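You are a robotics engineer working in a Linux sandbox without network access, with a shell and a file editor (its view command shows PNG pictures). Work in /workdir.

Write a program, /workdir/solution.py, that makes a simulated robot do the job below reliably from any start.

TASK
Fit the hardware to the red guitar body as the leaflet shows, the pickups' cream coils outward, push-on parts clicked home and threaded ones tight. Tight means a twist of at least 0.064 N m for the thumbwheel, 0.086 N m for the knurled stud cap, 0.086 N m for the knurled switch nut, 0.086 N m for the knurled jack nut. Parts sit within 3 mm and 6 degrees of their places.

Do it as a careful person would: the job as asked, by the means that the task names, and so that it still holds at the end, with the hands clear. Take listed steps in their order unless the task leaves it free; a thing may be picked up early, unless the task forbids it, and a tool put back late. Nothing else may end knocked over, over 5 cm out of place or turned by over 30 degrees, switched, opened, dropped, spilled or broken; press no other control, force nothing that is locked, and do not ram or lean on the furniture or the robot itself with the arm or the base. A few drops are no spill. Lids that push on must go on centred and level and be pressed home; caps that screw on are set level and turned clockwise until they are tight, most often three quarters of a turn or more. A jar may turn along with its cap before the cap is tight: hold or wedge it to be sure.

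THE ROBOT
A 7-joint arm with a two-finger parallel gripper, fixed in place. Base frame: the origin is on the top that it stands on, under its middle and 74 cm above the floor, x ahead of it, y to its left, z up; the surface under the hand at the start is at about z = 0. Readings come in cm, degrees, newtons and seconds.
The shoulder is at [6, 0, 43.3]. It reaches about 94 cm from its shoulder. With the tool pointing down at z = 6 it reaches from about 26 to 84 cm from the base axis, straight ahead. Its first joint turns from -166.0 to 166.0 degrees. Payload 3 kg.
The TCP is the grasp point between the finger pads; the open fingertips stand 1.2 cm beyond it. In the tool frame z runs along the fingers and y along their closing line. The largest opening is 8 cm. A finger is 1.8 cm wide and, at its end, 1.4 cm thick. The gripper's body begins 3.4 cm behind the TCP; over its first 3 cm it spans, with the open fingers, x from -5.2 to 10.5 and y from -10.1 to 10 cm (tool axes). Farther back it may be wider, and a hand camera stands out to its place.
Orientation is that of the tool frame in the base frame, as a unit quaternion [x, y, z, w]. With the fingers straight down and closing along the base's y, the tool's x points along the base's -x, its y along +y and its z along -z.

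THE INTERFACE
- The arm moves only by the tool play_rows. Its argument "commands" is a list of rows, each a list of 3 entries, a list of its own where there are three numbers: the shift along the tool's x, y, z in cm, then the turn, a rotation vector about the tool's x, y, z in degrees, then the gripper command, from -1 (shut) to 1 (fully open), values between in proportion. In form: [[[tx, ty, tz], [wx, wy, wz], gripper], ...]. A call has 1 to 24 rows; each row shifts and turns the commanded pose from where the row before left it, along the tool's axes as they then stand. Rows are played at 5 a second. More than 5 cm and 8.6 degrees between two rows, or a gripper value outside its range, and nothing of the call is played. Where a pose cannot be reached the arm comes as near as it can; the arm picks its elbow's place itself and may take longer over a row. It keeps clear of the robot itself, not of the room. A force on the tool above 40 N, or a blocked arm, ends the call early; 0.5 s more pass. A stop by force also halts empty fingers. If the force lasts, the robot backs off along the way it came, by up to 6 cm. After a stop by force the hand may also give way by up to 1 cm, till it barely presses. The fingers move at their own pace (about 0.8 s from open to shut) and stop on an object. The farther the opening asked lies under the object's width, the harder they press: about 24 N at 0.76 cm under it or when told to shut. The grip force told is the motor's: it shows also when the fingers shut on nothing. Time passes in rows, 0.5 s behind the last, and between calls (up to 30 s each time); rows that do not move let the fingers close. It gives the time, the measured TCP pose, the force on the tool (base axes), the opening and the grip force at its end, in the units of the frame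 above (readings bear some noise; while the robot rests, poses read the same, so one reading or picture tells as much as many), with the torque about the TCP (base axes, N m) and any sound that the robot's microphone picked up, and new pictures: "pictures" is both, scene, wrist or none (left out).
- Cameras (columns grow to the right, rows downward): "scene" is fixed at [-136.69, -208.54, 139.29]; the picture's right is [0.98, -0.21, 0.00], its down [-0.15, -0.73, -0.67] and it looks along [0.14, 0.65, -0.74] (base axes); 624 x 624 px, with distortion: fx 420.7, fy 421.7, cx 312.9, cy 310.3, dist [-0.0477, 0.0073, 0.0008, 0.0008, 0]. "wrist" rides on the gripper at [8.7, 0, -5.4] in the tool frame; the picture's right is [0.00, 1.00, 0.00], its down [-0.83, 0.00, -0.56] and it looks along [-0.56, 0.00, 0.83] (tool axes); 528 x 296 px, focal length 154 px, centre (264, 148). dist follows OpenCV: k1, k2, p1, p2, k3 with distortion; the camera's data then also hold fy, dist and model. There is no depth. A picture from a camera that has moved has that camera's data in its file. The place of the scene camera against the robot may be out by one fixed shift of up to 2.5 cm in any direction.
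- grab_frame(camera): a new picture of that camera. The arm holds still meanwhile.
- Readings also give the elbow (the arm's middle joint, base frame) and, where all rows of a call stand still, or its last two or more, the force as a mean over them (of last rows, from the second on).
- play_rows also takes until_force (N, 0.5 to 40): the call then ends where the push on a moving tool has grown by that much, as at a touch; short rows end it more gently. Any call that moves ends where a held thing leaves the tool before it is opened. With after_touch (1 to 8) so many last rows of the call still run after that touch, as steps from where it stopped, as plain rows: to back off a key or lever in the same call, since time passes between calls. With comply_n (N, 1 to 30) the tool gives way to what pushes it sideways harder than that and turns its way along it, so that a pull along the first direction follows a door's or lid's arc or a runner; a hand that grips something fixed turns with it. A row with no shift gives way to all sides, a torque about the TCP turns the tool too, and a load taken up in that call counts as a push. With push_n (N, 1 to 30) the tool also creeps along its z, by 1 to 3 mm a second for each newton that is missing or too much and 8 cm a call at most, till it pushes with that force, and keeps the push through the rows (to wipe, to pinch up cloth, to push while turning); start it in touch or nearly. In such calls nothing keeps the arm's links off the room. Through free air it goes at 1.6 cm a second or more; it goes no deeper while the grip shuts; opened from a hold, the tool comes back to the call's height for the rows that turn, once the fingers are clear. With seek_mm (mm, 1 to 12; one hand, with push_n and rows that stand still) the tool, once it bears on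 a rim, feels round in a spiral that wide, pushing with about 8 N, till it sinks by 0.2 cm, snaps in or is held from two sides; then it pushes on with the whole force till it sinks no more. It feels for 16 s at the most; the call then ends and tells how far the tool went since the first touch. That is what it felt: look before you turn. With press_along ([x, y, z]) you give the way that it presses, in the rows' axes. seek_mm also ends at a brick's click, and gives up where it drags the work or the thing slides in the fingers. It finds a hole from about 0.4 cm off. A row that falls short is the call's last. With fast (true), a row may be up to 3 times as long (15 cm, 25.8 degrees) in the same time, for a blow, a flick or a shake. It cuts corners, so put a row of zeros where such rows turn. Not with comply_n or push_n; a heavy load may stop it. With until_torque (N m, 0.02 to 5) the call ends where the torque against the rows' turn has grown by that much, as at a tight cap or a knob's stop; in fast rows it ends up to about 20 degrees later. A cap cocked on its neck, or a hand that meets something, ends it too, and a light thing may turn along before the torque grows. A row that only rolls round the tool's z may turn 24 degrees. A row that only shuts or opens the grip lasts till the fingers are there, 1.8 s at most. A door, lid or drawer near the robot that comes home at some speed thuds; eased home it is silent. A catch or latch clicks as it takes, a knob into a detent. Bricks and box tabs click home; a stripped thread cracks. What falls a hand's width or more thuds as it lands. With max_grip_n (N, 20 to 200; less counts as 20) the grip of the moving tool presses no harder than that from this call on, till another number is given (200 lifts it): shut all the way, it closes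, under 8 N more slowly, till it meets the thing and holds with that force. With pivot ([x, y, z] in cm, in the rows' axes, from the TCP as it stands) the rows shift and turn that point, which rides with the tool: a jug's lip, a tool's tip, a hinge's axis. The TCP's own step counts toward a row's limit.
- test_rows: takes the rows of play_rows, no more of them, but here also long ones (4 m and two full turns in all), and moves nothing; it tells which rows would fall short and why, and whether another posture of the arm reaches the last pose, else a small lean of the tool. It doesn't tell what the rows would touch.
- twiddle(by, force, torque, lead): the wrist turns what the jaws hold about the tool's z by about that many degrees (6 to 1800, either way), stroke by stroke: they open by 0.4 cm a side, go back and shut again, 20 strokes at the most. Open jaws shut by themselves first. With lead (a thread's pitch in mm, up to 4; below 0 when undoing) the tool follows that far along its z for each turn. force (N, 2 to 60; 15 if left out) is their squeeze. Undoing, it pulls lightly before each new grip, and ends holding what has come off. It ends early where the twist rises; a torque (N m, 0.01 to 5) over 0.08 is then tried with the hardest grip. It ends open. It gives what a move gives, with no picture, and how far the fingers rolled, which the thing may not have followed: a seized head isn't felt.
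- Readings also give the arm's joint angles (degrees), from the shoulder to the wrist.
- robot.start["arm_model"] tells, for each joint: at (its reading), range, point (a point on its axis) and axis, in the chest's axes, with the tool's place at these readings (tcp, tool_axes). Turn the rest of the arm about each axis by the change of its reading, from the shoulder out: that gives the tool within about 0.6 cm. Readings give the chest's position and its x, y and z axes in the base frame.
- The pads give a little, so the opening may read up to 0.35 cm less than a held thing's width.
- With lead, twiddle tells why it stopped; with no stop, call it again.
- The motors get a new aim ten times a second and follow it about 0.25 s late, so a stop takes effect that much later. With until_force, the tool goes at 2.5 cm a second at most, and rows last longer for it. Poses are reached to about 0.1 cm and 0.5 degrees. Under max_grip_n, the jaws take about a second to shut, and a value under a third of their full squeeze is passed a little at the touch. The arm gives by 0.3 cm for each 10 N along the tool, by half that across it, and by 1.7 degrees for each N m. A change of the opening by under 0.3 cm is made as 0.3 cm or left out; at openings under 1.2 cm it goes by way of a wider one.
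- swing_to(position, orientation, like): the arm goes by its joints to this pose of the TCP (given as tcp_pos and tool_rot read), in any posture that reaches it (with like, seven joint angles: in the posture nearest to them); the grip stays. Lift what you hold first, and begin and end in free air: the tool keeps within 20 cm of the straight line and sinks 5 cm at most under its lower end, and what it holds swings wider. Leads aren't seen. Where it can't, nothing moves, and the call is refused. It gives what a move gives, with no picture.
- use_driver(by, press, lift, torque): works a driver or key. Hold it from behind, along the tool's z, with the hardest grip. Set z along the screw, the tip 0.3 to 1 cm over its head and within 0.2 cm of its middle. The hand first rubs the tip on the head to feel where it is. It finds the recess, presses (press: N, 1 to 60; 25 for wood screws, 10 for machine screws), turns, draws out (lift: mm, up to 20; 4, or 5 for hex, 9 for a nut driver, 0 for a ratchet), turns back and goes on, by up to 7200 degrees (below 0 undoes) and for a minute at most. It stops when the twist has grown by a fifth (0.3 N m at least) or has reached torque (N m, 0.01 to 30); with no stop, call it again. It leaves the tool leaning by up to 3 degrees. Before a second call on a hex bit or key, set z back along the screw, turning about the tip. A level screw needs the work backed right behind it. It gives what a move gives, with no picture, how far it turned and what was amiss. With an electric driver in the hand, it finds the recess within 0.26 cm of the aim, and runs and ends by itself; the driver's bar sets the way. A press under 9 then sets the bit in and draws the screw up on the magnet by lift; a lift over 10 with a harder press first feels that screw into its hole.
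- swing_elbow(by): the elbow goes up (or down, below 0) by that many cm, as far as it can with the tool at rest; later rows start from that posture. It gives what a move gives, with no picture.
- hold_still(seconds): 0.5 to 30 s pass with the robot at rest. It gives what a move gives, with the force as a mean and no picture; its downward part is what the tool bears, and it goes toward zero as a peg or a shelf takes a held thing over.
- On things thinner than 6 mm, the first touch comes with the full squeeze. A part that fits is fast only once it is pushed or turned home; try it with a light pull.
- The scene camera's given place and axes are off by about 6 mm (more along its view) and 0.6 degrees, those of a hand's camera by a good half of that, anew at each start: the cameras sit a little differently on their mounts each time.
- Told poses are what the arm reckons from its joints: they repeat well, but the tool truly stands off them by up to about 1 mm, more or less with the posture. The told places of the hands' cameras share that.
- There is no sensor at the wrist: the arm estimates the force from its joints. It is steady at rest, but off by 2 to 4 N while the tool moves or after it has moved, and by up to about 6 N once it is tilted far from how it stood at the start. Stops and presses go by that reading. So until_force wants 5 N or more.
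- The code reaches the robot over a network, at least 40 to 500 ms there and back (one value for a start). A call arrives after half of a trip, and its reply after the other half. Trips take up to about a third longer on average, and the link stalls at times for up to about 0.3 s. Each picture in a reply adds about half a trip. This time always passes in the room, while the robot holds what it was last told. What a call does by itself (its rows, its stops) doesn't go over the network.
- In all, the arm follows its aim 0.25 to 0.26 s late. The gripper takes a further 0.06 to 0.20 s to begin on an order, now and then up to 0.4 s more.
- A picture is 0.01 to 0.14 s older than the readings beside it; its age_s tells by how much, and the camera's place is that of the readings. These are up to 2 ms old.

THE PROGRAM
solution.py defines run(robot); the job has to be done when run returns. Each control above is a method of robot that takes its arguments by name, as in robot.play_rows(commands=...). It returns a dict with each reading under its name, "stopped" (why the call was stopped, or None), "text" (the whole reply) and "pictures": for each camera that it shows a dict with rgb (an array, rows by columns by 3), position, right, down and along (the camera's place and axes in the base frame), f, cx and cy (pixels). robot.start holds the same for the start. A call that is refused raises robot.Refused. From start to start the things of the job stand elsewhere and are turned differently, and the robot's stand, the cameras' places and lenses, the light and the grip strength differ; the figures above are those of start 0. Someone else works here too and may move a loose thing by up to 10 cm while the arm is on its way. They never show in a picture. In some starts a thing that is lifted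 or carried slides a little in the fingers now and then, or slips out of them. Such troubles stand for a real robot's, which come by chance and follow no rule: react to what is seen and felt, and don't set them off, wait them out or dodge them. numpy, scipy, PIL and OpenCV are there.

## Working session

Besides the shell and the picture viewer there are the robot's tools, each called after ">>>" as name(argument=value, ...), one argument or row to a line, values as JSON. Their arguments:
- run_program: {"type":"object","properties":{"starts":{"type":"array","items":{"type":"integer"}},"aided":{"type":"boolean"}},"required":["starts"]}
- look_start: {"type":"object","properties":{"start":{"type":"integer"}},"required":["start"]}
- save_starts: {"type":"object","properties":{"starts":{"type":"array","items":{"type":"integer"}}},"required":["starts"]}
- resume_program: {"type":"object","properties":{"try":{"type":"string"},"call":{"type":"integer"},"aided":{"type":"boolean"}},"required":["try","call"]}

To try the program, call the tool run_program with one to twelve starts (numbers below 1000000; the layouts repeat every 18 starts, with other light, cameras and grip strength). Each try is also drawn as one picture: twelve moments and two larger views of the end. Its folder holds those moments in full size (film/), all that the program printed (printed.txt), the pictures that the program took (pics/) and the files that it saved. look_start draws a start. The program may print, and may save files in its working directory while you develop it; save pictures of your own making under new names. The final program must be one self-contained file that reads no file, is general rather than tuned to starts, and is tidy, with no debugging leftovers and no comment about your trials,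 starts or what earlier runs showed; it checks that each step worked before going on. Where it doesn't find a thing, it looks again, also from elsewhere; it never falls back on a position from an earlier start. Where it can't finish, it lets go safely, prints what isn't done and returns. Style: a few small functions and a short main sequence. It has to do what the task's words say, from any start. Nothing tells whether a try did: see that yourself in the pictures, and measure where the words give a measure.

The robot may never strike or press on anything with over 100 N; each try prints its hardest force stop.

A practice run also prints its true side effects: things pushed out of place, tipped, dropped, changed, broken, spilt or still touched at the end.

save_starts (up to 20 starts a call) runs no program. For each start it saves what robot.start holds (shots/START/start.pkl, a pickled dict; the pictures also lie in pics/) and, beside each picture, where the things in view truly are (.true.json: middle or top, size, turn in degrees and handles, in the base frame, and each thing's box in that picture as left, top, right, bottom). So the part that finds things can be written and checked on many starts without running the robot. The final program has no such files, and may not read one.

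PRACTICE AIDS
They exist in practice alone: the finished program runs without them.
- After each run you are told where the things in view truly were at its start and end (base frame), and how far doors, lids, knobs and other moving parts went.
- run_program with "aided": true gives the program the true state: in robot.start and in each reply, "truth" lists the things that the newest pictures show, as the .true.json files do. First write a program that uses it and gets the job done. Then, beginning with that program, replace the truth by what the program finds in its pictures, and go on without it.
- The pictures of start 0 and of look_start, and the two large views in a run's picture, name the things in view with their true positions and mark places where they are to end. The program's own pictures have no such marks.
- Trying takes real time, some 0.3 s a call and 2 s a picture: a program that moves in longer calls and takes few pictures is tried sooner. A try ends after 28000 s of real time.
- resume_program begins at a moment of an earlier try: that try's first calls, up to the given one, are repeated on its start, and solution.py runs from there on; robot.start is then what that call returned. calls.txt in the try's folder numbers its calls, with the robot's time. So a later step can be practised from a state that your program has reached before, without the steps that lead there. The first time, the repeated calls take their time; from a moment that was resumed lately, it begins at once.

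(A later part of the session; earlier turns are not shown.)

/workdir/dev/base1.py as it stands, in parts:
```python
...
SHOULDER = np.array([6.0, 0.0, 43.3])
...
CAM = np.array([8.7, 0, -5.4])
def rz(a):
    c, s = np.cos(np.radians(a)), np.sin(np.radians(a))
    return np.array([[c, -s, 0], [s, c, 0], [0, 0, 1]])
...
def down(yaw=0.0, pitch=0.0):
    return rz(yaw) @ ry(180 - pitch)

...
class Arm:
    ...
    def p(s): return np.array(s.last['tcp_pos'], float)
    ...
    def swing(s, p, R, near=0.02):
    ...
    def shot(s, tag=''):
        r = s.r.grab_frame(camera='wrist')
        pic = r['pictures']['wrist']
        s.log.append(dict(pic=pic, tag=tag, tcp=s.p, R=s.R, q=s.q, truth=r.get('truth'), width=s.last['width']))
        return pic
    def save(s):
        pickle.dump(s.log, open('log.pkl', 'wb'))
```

View /workdir/pics/leaf0.png

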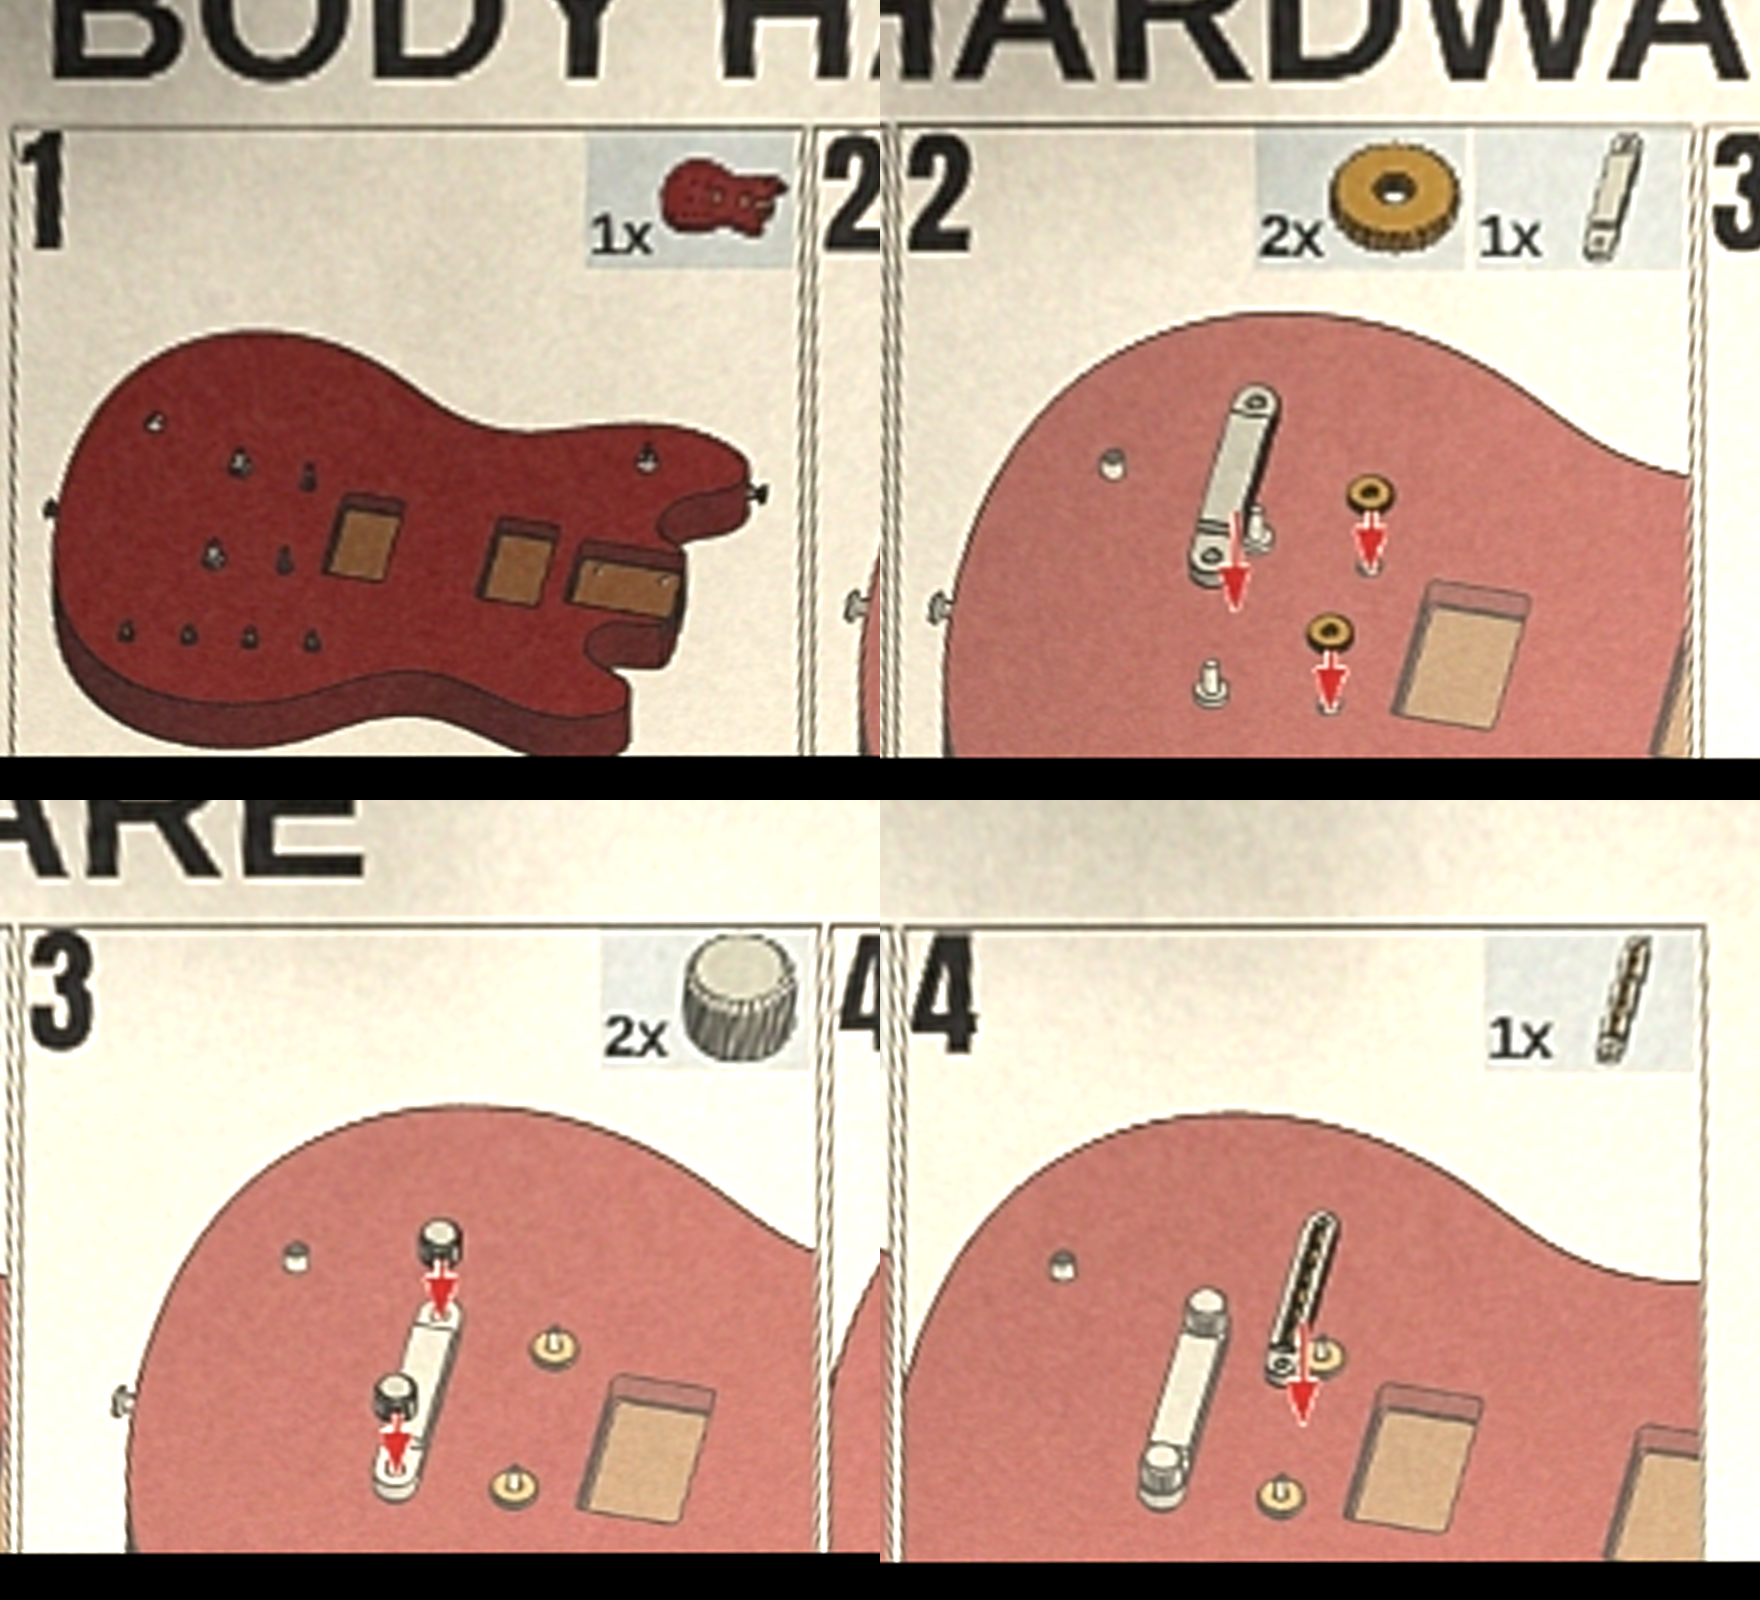

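View /workdir/pics/leaf1.png

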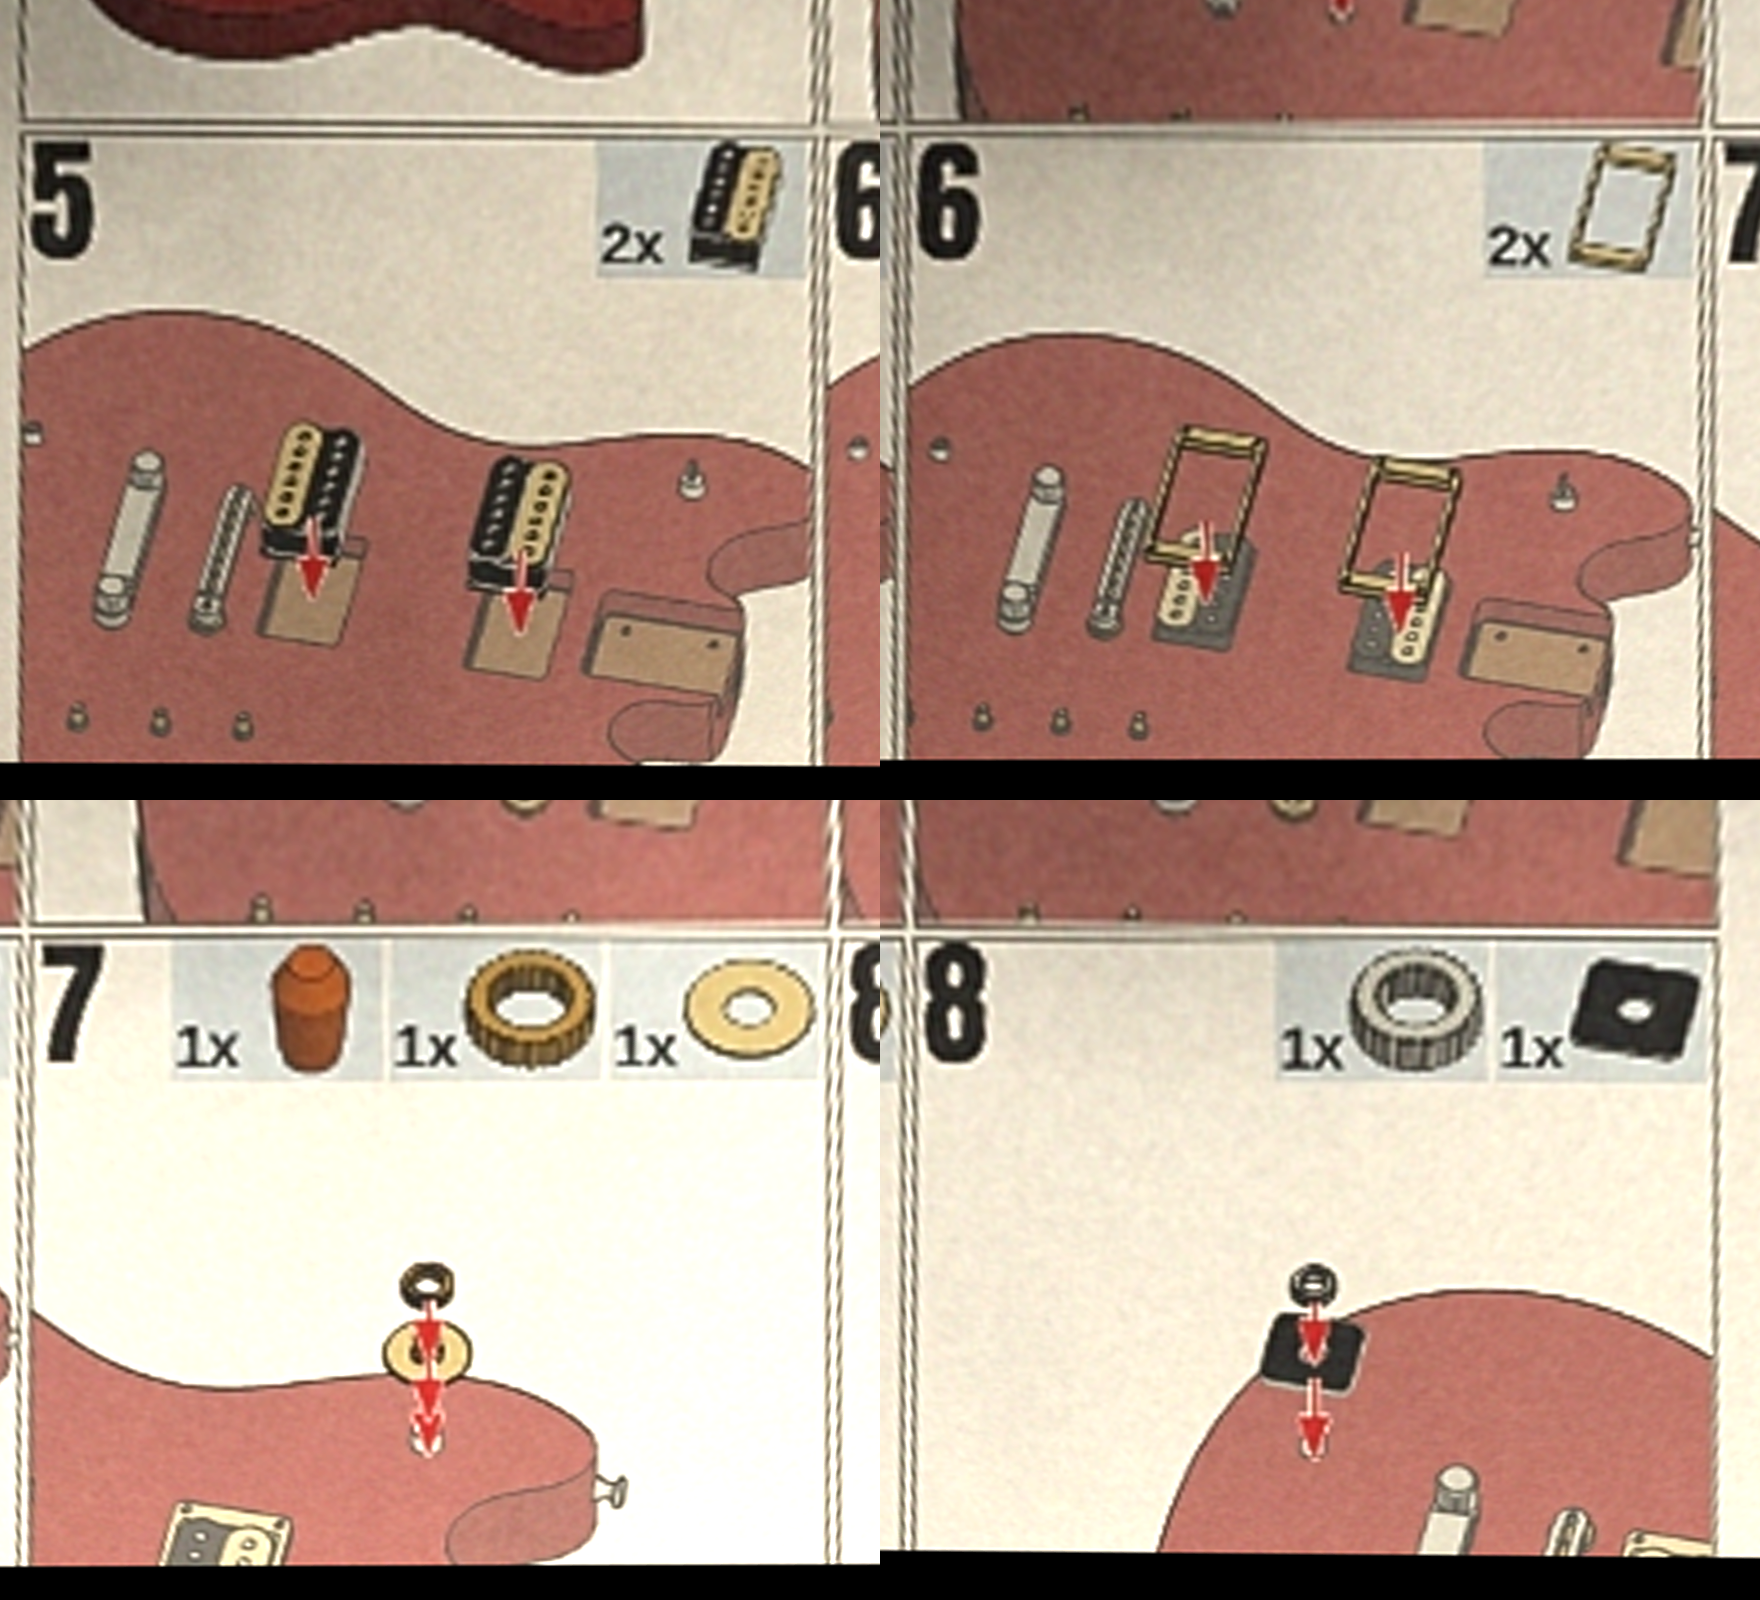

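View /workdir/pics/leaf2.png

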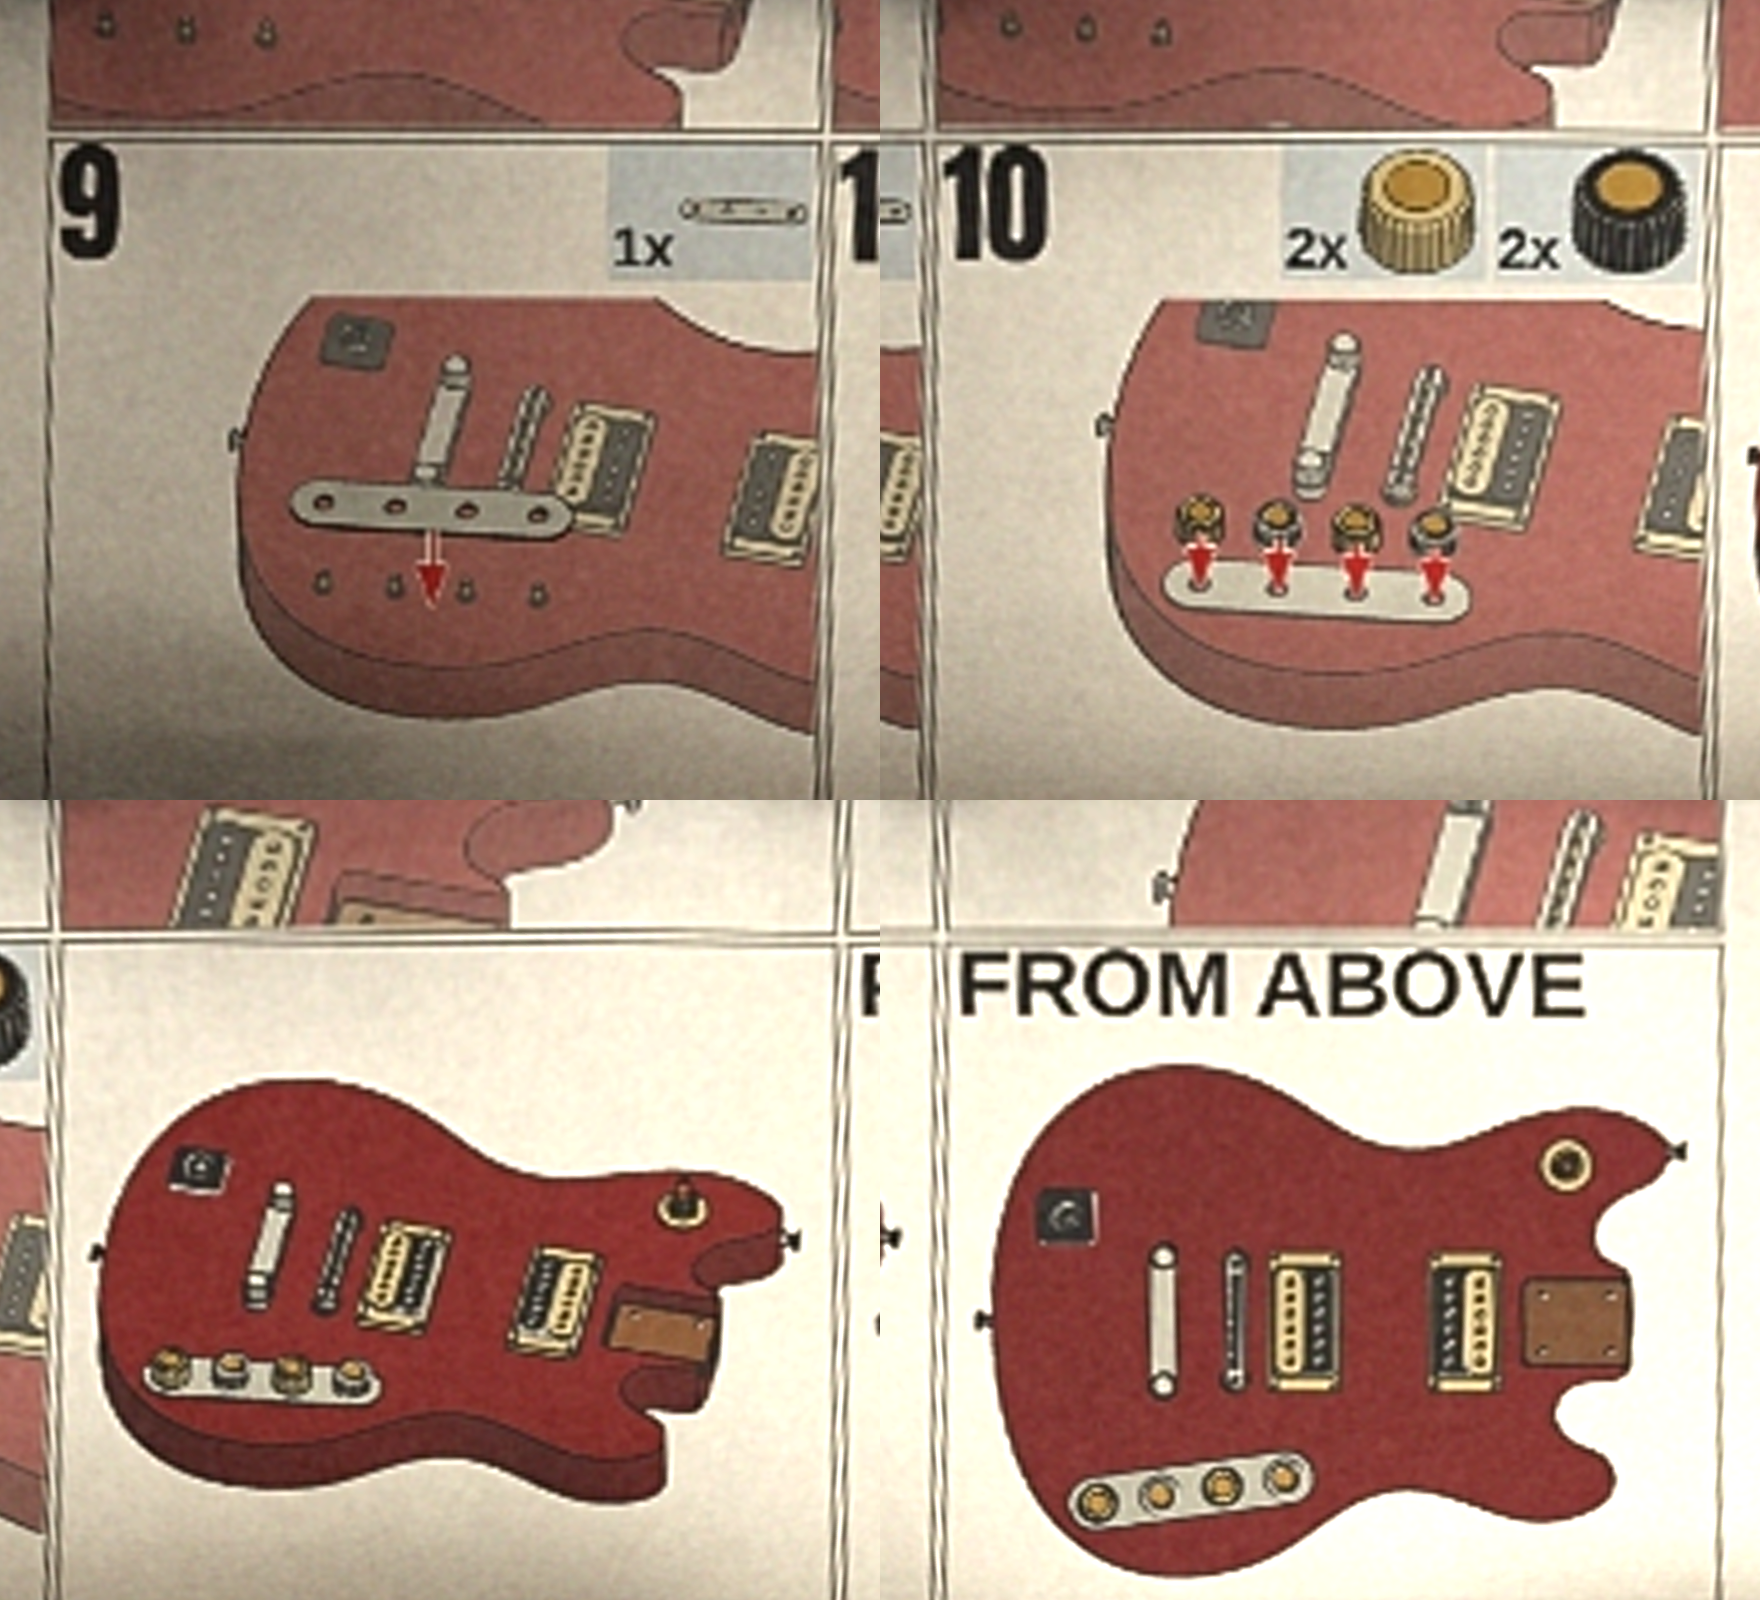

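```bash
cd /workdir; python3 -c "
import pickle,numpy as np,cv2
L=pickle.load(open('runs/005_start3/log.pkl','rb'))[12:]
ims=[cv2.resize(l['pic']['rgb'],None,fx=2,fy=2,interpolation=cv2.INTER_CUBIC) for l in L]
ims=[ims[i] for i in (2,3,4,5,6,7,8,9)]
m=np.vstack([np.hstack(ims[i*2:i*2+2]) for i in range(4)])
cv2.imwrite('pics/m.png',m[:,:,::-1])
seen={}
for l in L:
  for t in l['truth']: seen[(t['name'],tuple(t['centre']))]=t
for k in sorted(seen): print(seen[k])
"
```

```text
{'name': 'control plate', 'centre': [50.5, 37.0, 1.8], 'size': [15.8, 3.4, 0.2], 'yaw': -91.0, 'tilt': 0, 'foot_top_z': [1.7, 1.9]}
{'name': 'guitar body', 'centre': [29.8, -0.1, 3.2], 'size': [43.0, 32.5, 6.3], 'yaw': -93.0, 'tilt': 0, 'foot_top_z': [0.0, 6.3]}
{'name': 'jack plate', 'centre': [44.4, 32.7, 1.8], 'size': [3.6, 3.6, 0.2], 'yaw': -91.0, 'tilt': 0, 'foot_top_z': [1.7, 1.9]}
{'name': 'knurled jack nut', 'centre': [38.9, 32.3, 2.0], 'size': [1.7, 1.7, 0.6], 'yaw': -91.0, 'tilt': 0, 'foot_top_z': [1.7, 2.3]}
{'name': 'knurled stud cap', 'centre': [16.6, 25.6, 0.6], 'size': [1.6, 1.6, 1.2], 'yaw': 72.0, 'tilt': 0, 'foot_top_z': [0.0, 1.3]}
{'name': 'knurled stud cap', 'centre': [19.5, 37.3, 0.6], 'size': [1.6, 1.6, 1.2], 'yaw': -61.0, 'tilt': 0, 'foot_top_z': [0.0, 1.3]}
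{'name': 'knurled switch nut', 'centre': [31.8, -29.5, 2.0], 'size': [2.0, 2.0, 0.6], 'yaw': -90.0, 'tilt': 0, 'foot_top_z': [1.7, 2.3]}
{'name': 'leaflet', 'centre': [59.7, -9.5, 13.3], 'size': [42.0, 19.3, 26.5], 'yaw': -88.0, 'tilt': 0, 'foot_top_z': [0.0, 26.5]}
{'name': 'parts board', 'centre': [38.0, -33.5, 1.1], 'size': [16.0, 17.0, 2.1], 'yaw': -90.0, 'tilt': 0, 'foot_top_z': [0.0, 2.1]}
{'name': 'parts board', 'centre': [45.0, 37.2, 1.1], 'size': [16.0, 17.0, 2.1], 'yaw': -91.0, 'tilt': 0, 'foot_top_z': [0.0, 2.1]}
{'name': 'pickup', 'centre': [-1.7, -28.6, 1.2], 'size': [3.8, 6.9, 2.3], 'yaw': 41.0, 'tilt': 0, 'foot_top_z': [0.0, 2.3]}
{'name': 'pickup', 'centre': [23.5, -36.2, 1.2], 'size': [3.8, 6.9, 2.3], 'yaw': 91.0, 'tilt': 0, 'foot_top_z': [0.0, 2.3]}
{'name': 'pickup ring', 'centre': [37.6, -33.5, 2.1], 'size': [4.6, 8.9, 0.7], 'yaw': 0.0, 'tilt': 0, 'foot_top_z': [1.7, 2.4]}
{'name': 'pickup ring', 'centre': [43.5, -33.5, 2.1], 'size': [4.6, 8.9, 0.7], 'yaw': 0.0, 'tilt': 0, 'foot_top_z': [1.7, 2.4]}
{'name': 'saddle bridge', 'centre': [25.6, 26.8, 0.7], 'size': [8.6, 1.2, 1.3], 'yaw': -6.0, 'tilt': 0, 'foot_top_z': [0.0, 1.3]}
{'name': 'switch disc', 'centre': [44.6, 40.7, 1.8], 'size': [3.4, 3.4, 0.2], 'yaw': -91.0, 'tilt': 0, 'foot_top_z': [1.7, 1.9]}
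{'name': 'switch tip', 'centre': [19.4, -45.6, 0.5], 'size': [1.0, 1.0, 1.7], 'yaw': -166.0, 'tilt': 85, 'foot_top_z': [-0.2, 1.1]}
{'name': 'tailpiece', 'centre': [3.1, 30.0, 0.7], 'size': [10.0, 1.7, 1.4], 'yaw': -2.0, 'tilt': 0, 'foot_top_z': [0.0, 1.4]}
{'name': 'thumbwheel', 'centre': [39.0, 37.3, 1.9], 'size': [1.8, 1.8, 0.4], 'yaw': -91.0, 'tilt': 0, 'foot_top_z': [1.7, 2.1]}
{'name': 'thumbwheel', 'centre': [39.1, 42.3, 1.9], 'size': [1.8, 1.8, 0.4], 'yaw': -91.0, 'tilt': 0, 'foot_top_z': [1.7, 2.1]}
{'name': 'tone knob', 'centre': [10.0, -45.5, 0.7], 'size': [2.4, 2.4, 1.4], 'yaw': 80.0, 'tilt': 0, 'foot_top_z': [0.0, 1.5]}
{'name': 'volume knob', 'centre': [23.1, -29.6, 0.7], 'size': [2.4, 2.4, 1.4], 'yaw': -30.0, 'tilt': 0, 'foot_top_z': [0.0, 1.5]}
{'name': 'volume knob', 'centre': [23.9, -43.0, 0.7], 'size': [2.4, 2.4, 1.4], 'yaw': 25.0, 'tilt': 0, 'foot_top_z': [0.0, 1.5]}
```

View /workdir/pics/m.png

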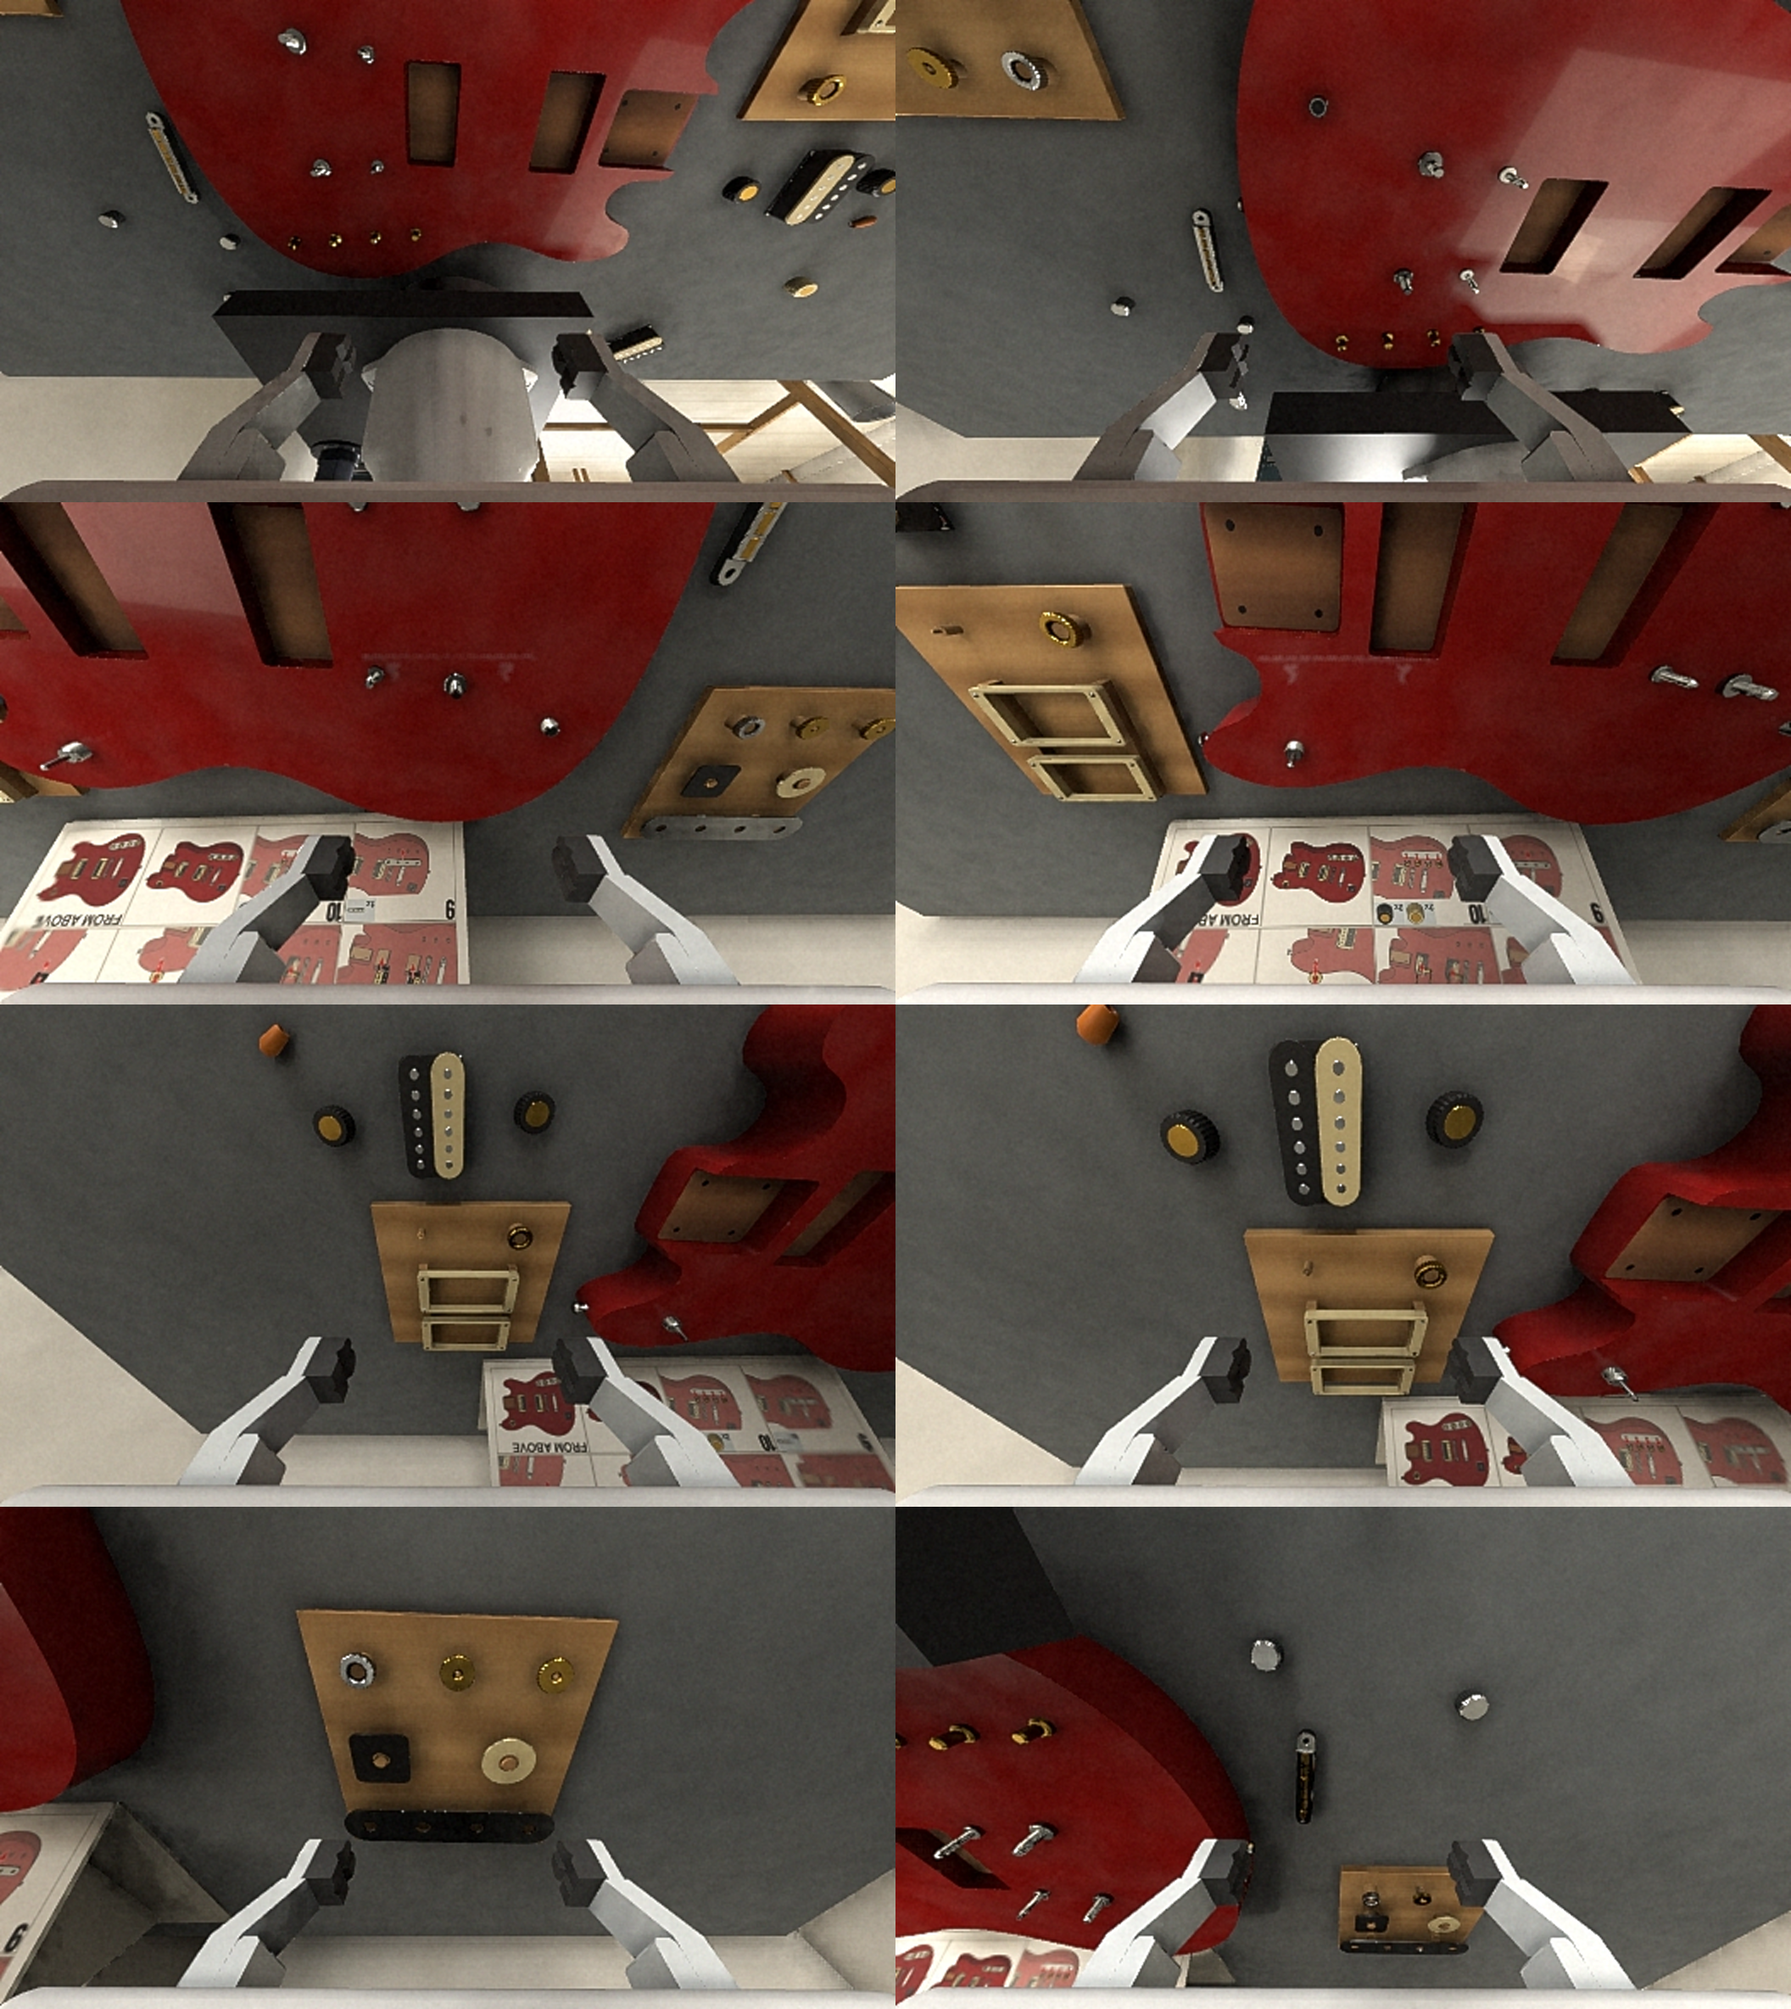

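```bash
cd /workdir
cat dev/base1.py > solution.py; cat >> solution.py <<'EOF'

def run(robot):
    a = Arm(robot)
    def campose(az, r, z, pitch):
        R = down(az, pitch)
        return SHOULDER * [1, 1, 0] + rz(az) @ [r, 0, z] - R @ CAM, R
    a.log.append(dict(pic=robot.start['pictures']['wrist'], tag='start', tcp=a.p, R=a.R, q=a.q, truth=robot.start.get('truth')))
    az0 = np.degrees(np.arctan2(a.p[1], a.p[0] - 6))
    for az in (az0, az0/2-40, -80):
        a.swing(*campose(az, 32, 32, -25), near=0)
    for az in (-120, -80, -40, 0, 40, 80, 120):
        a.swing(*campose(az, 32, 32, -25), near=0); a.shot('ring1')
    for az in (80, 50, 15, -15, -50, -80):
        a.swing(*campose(az, 45, 38, -12), near=0); a.shot('ring2')
    a.save()
EOF
```

```text
(no output)
```

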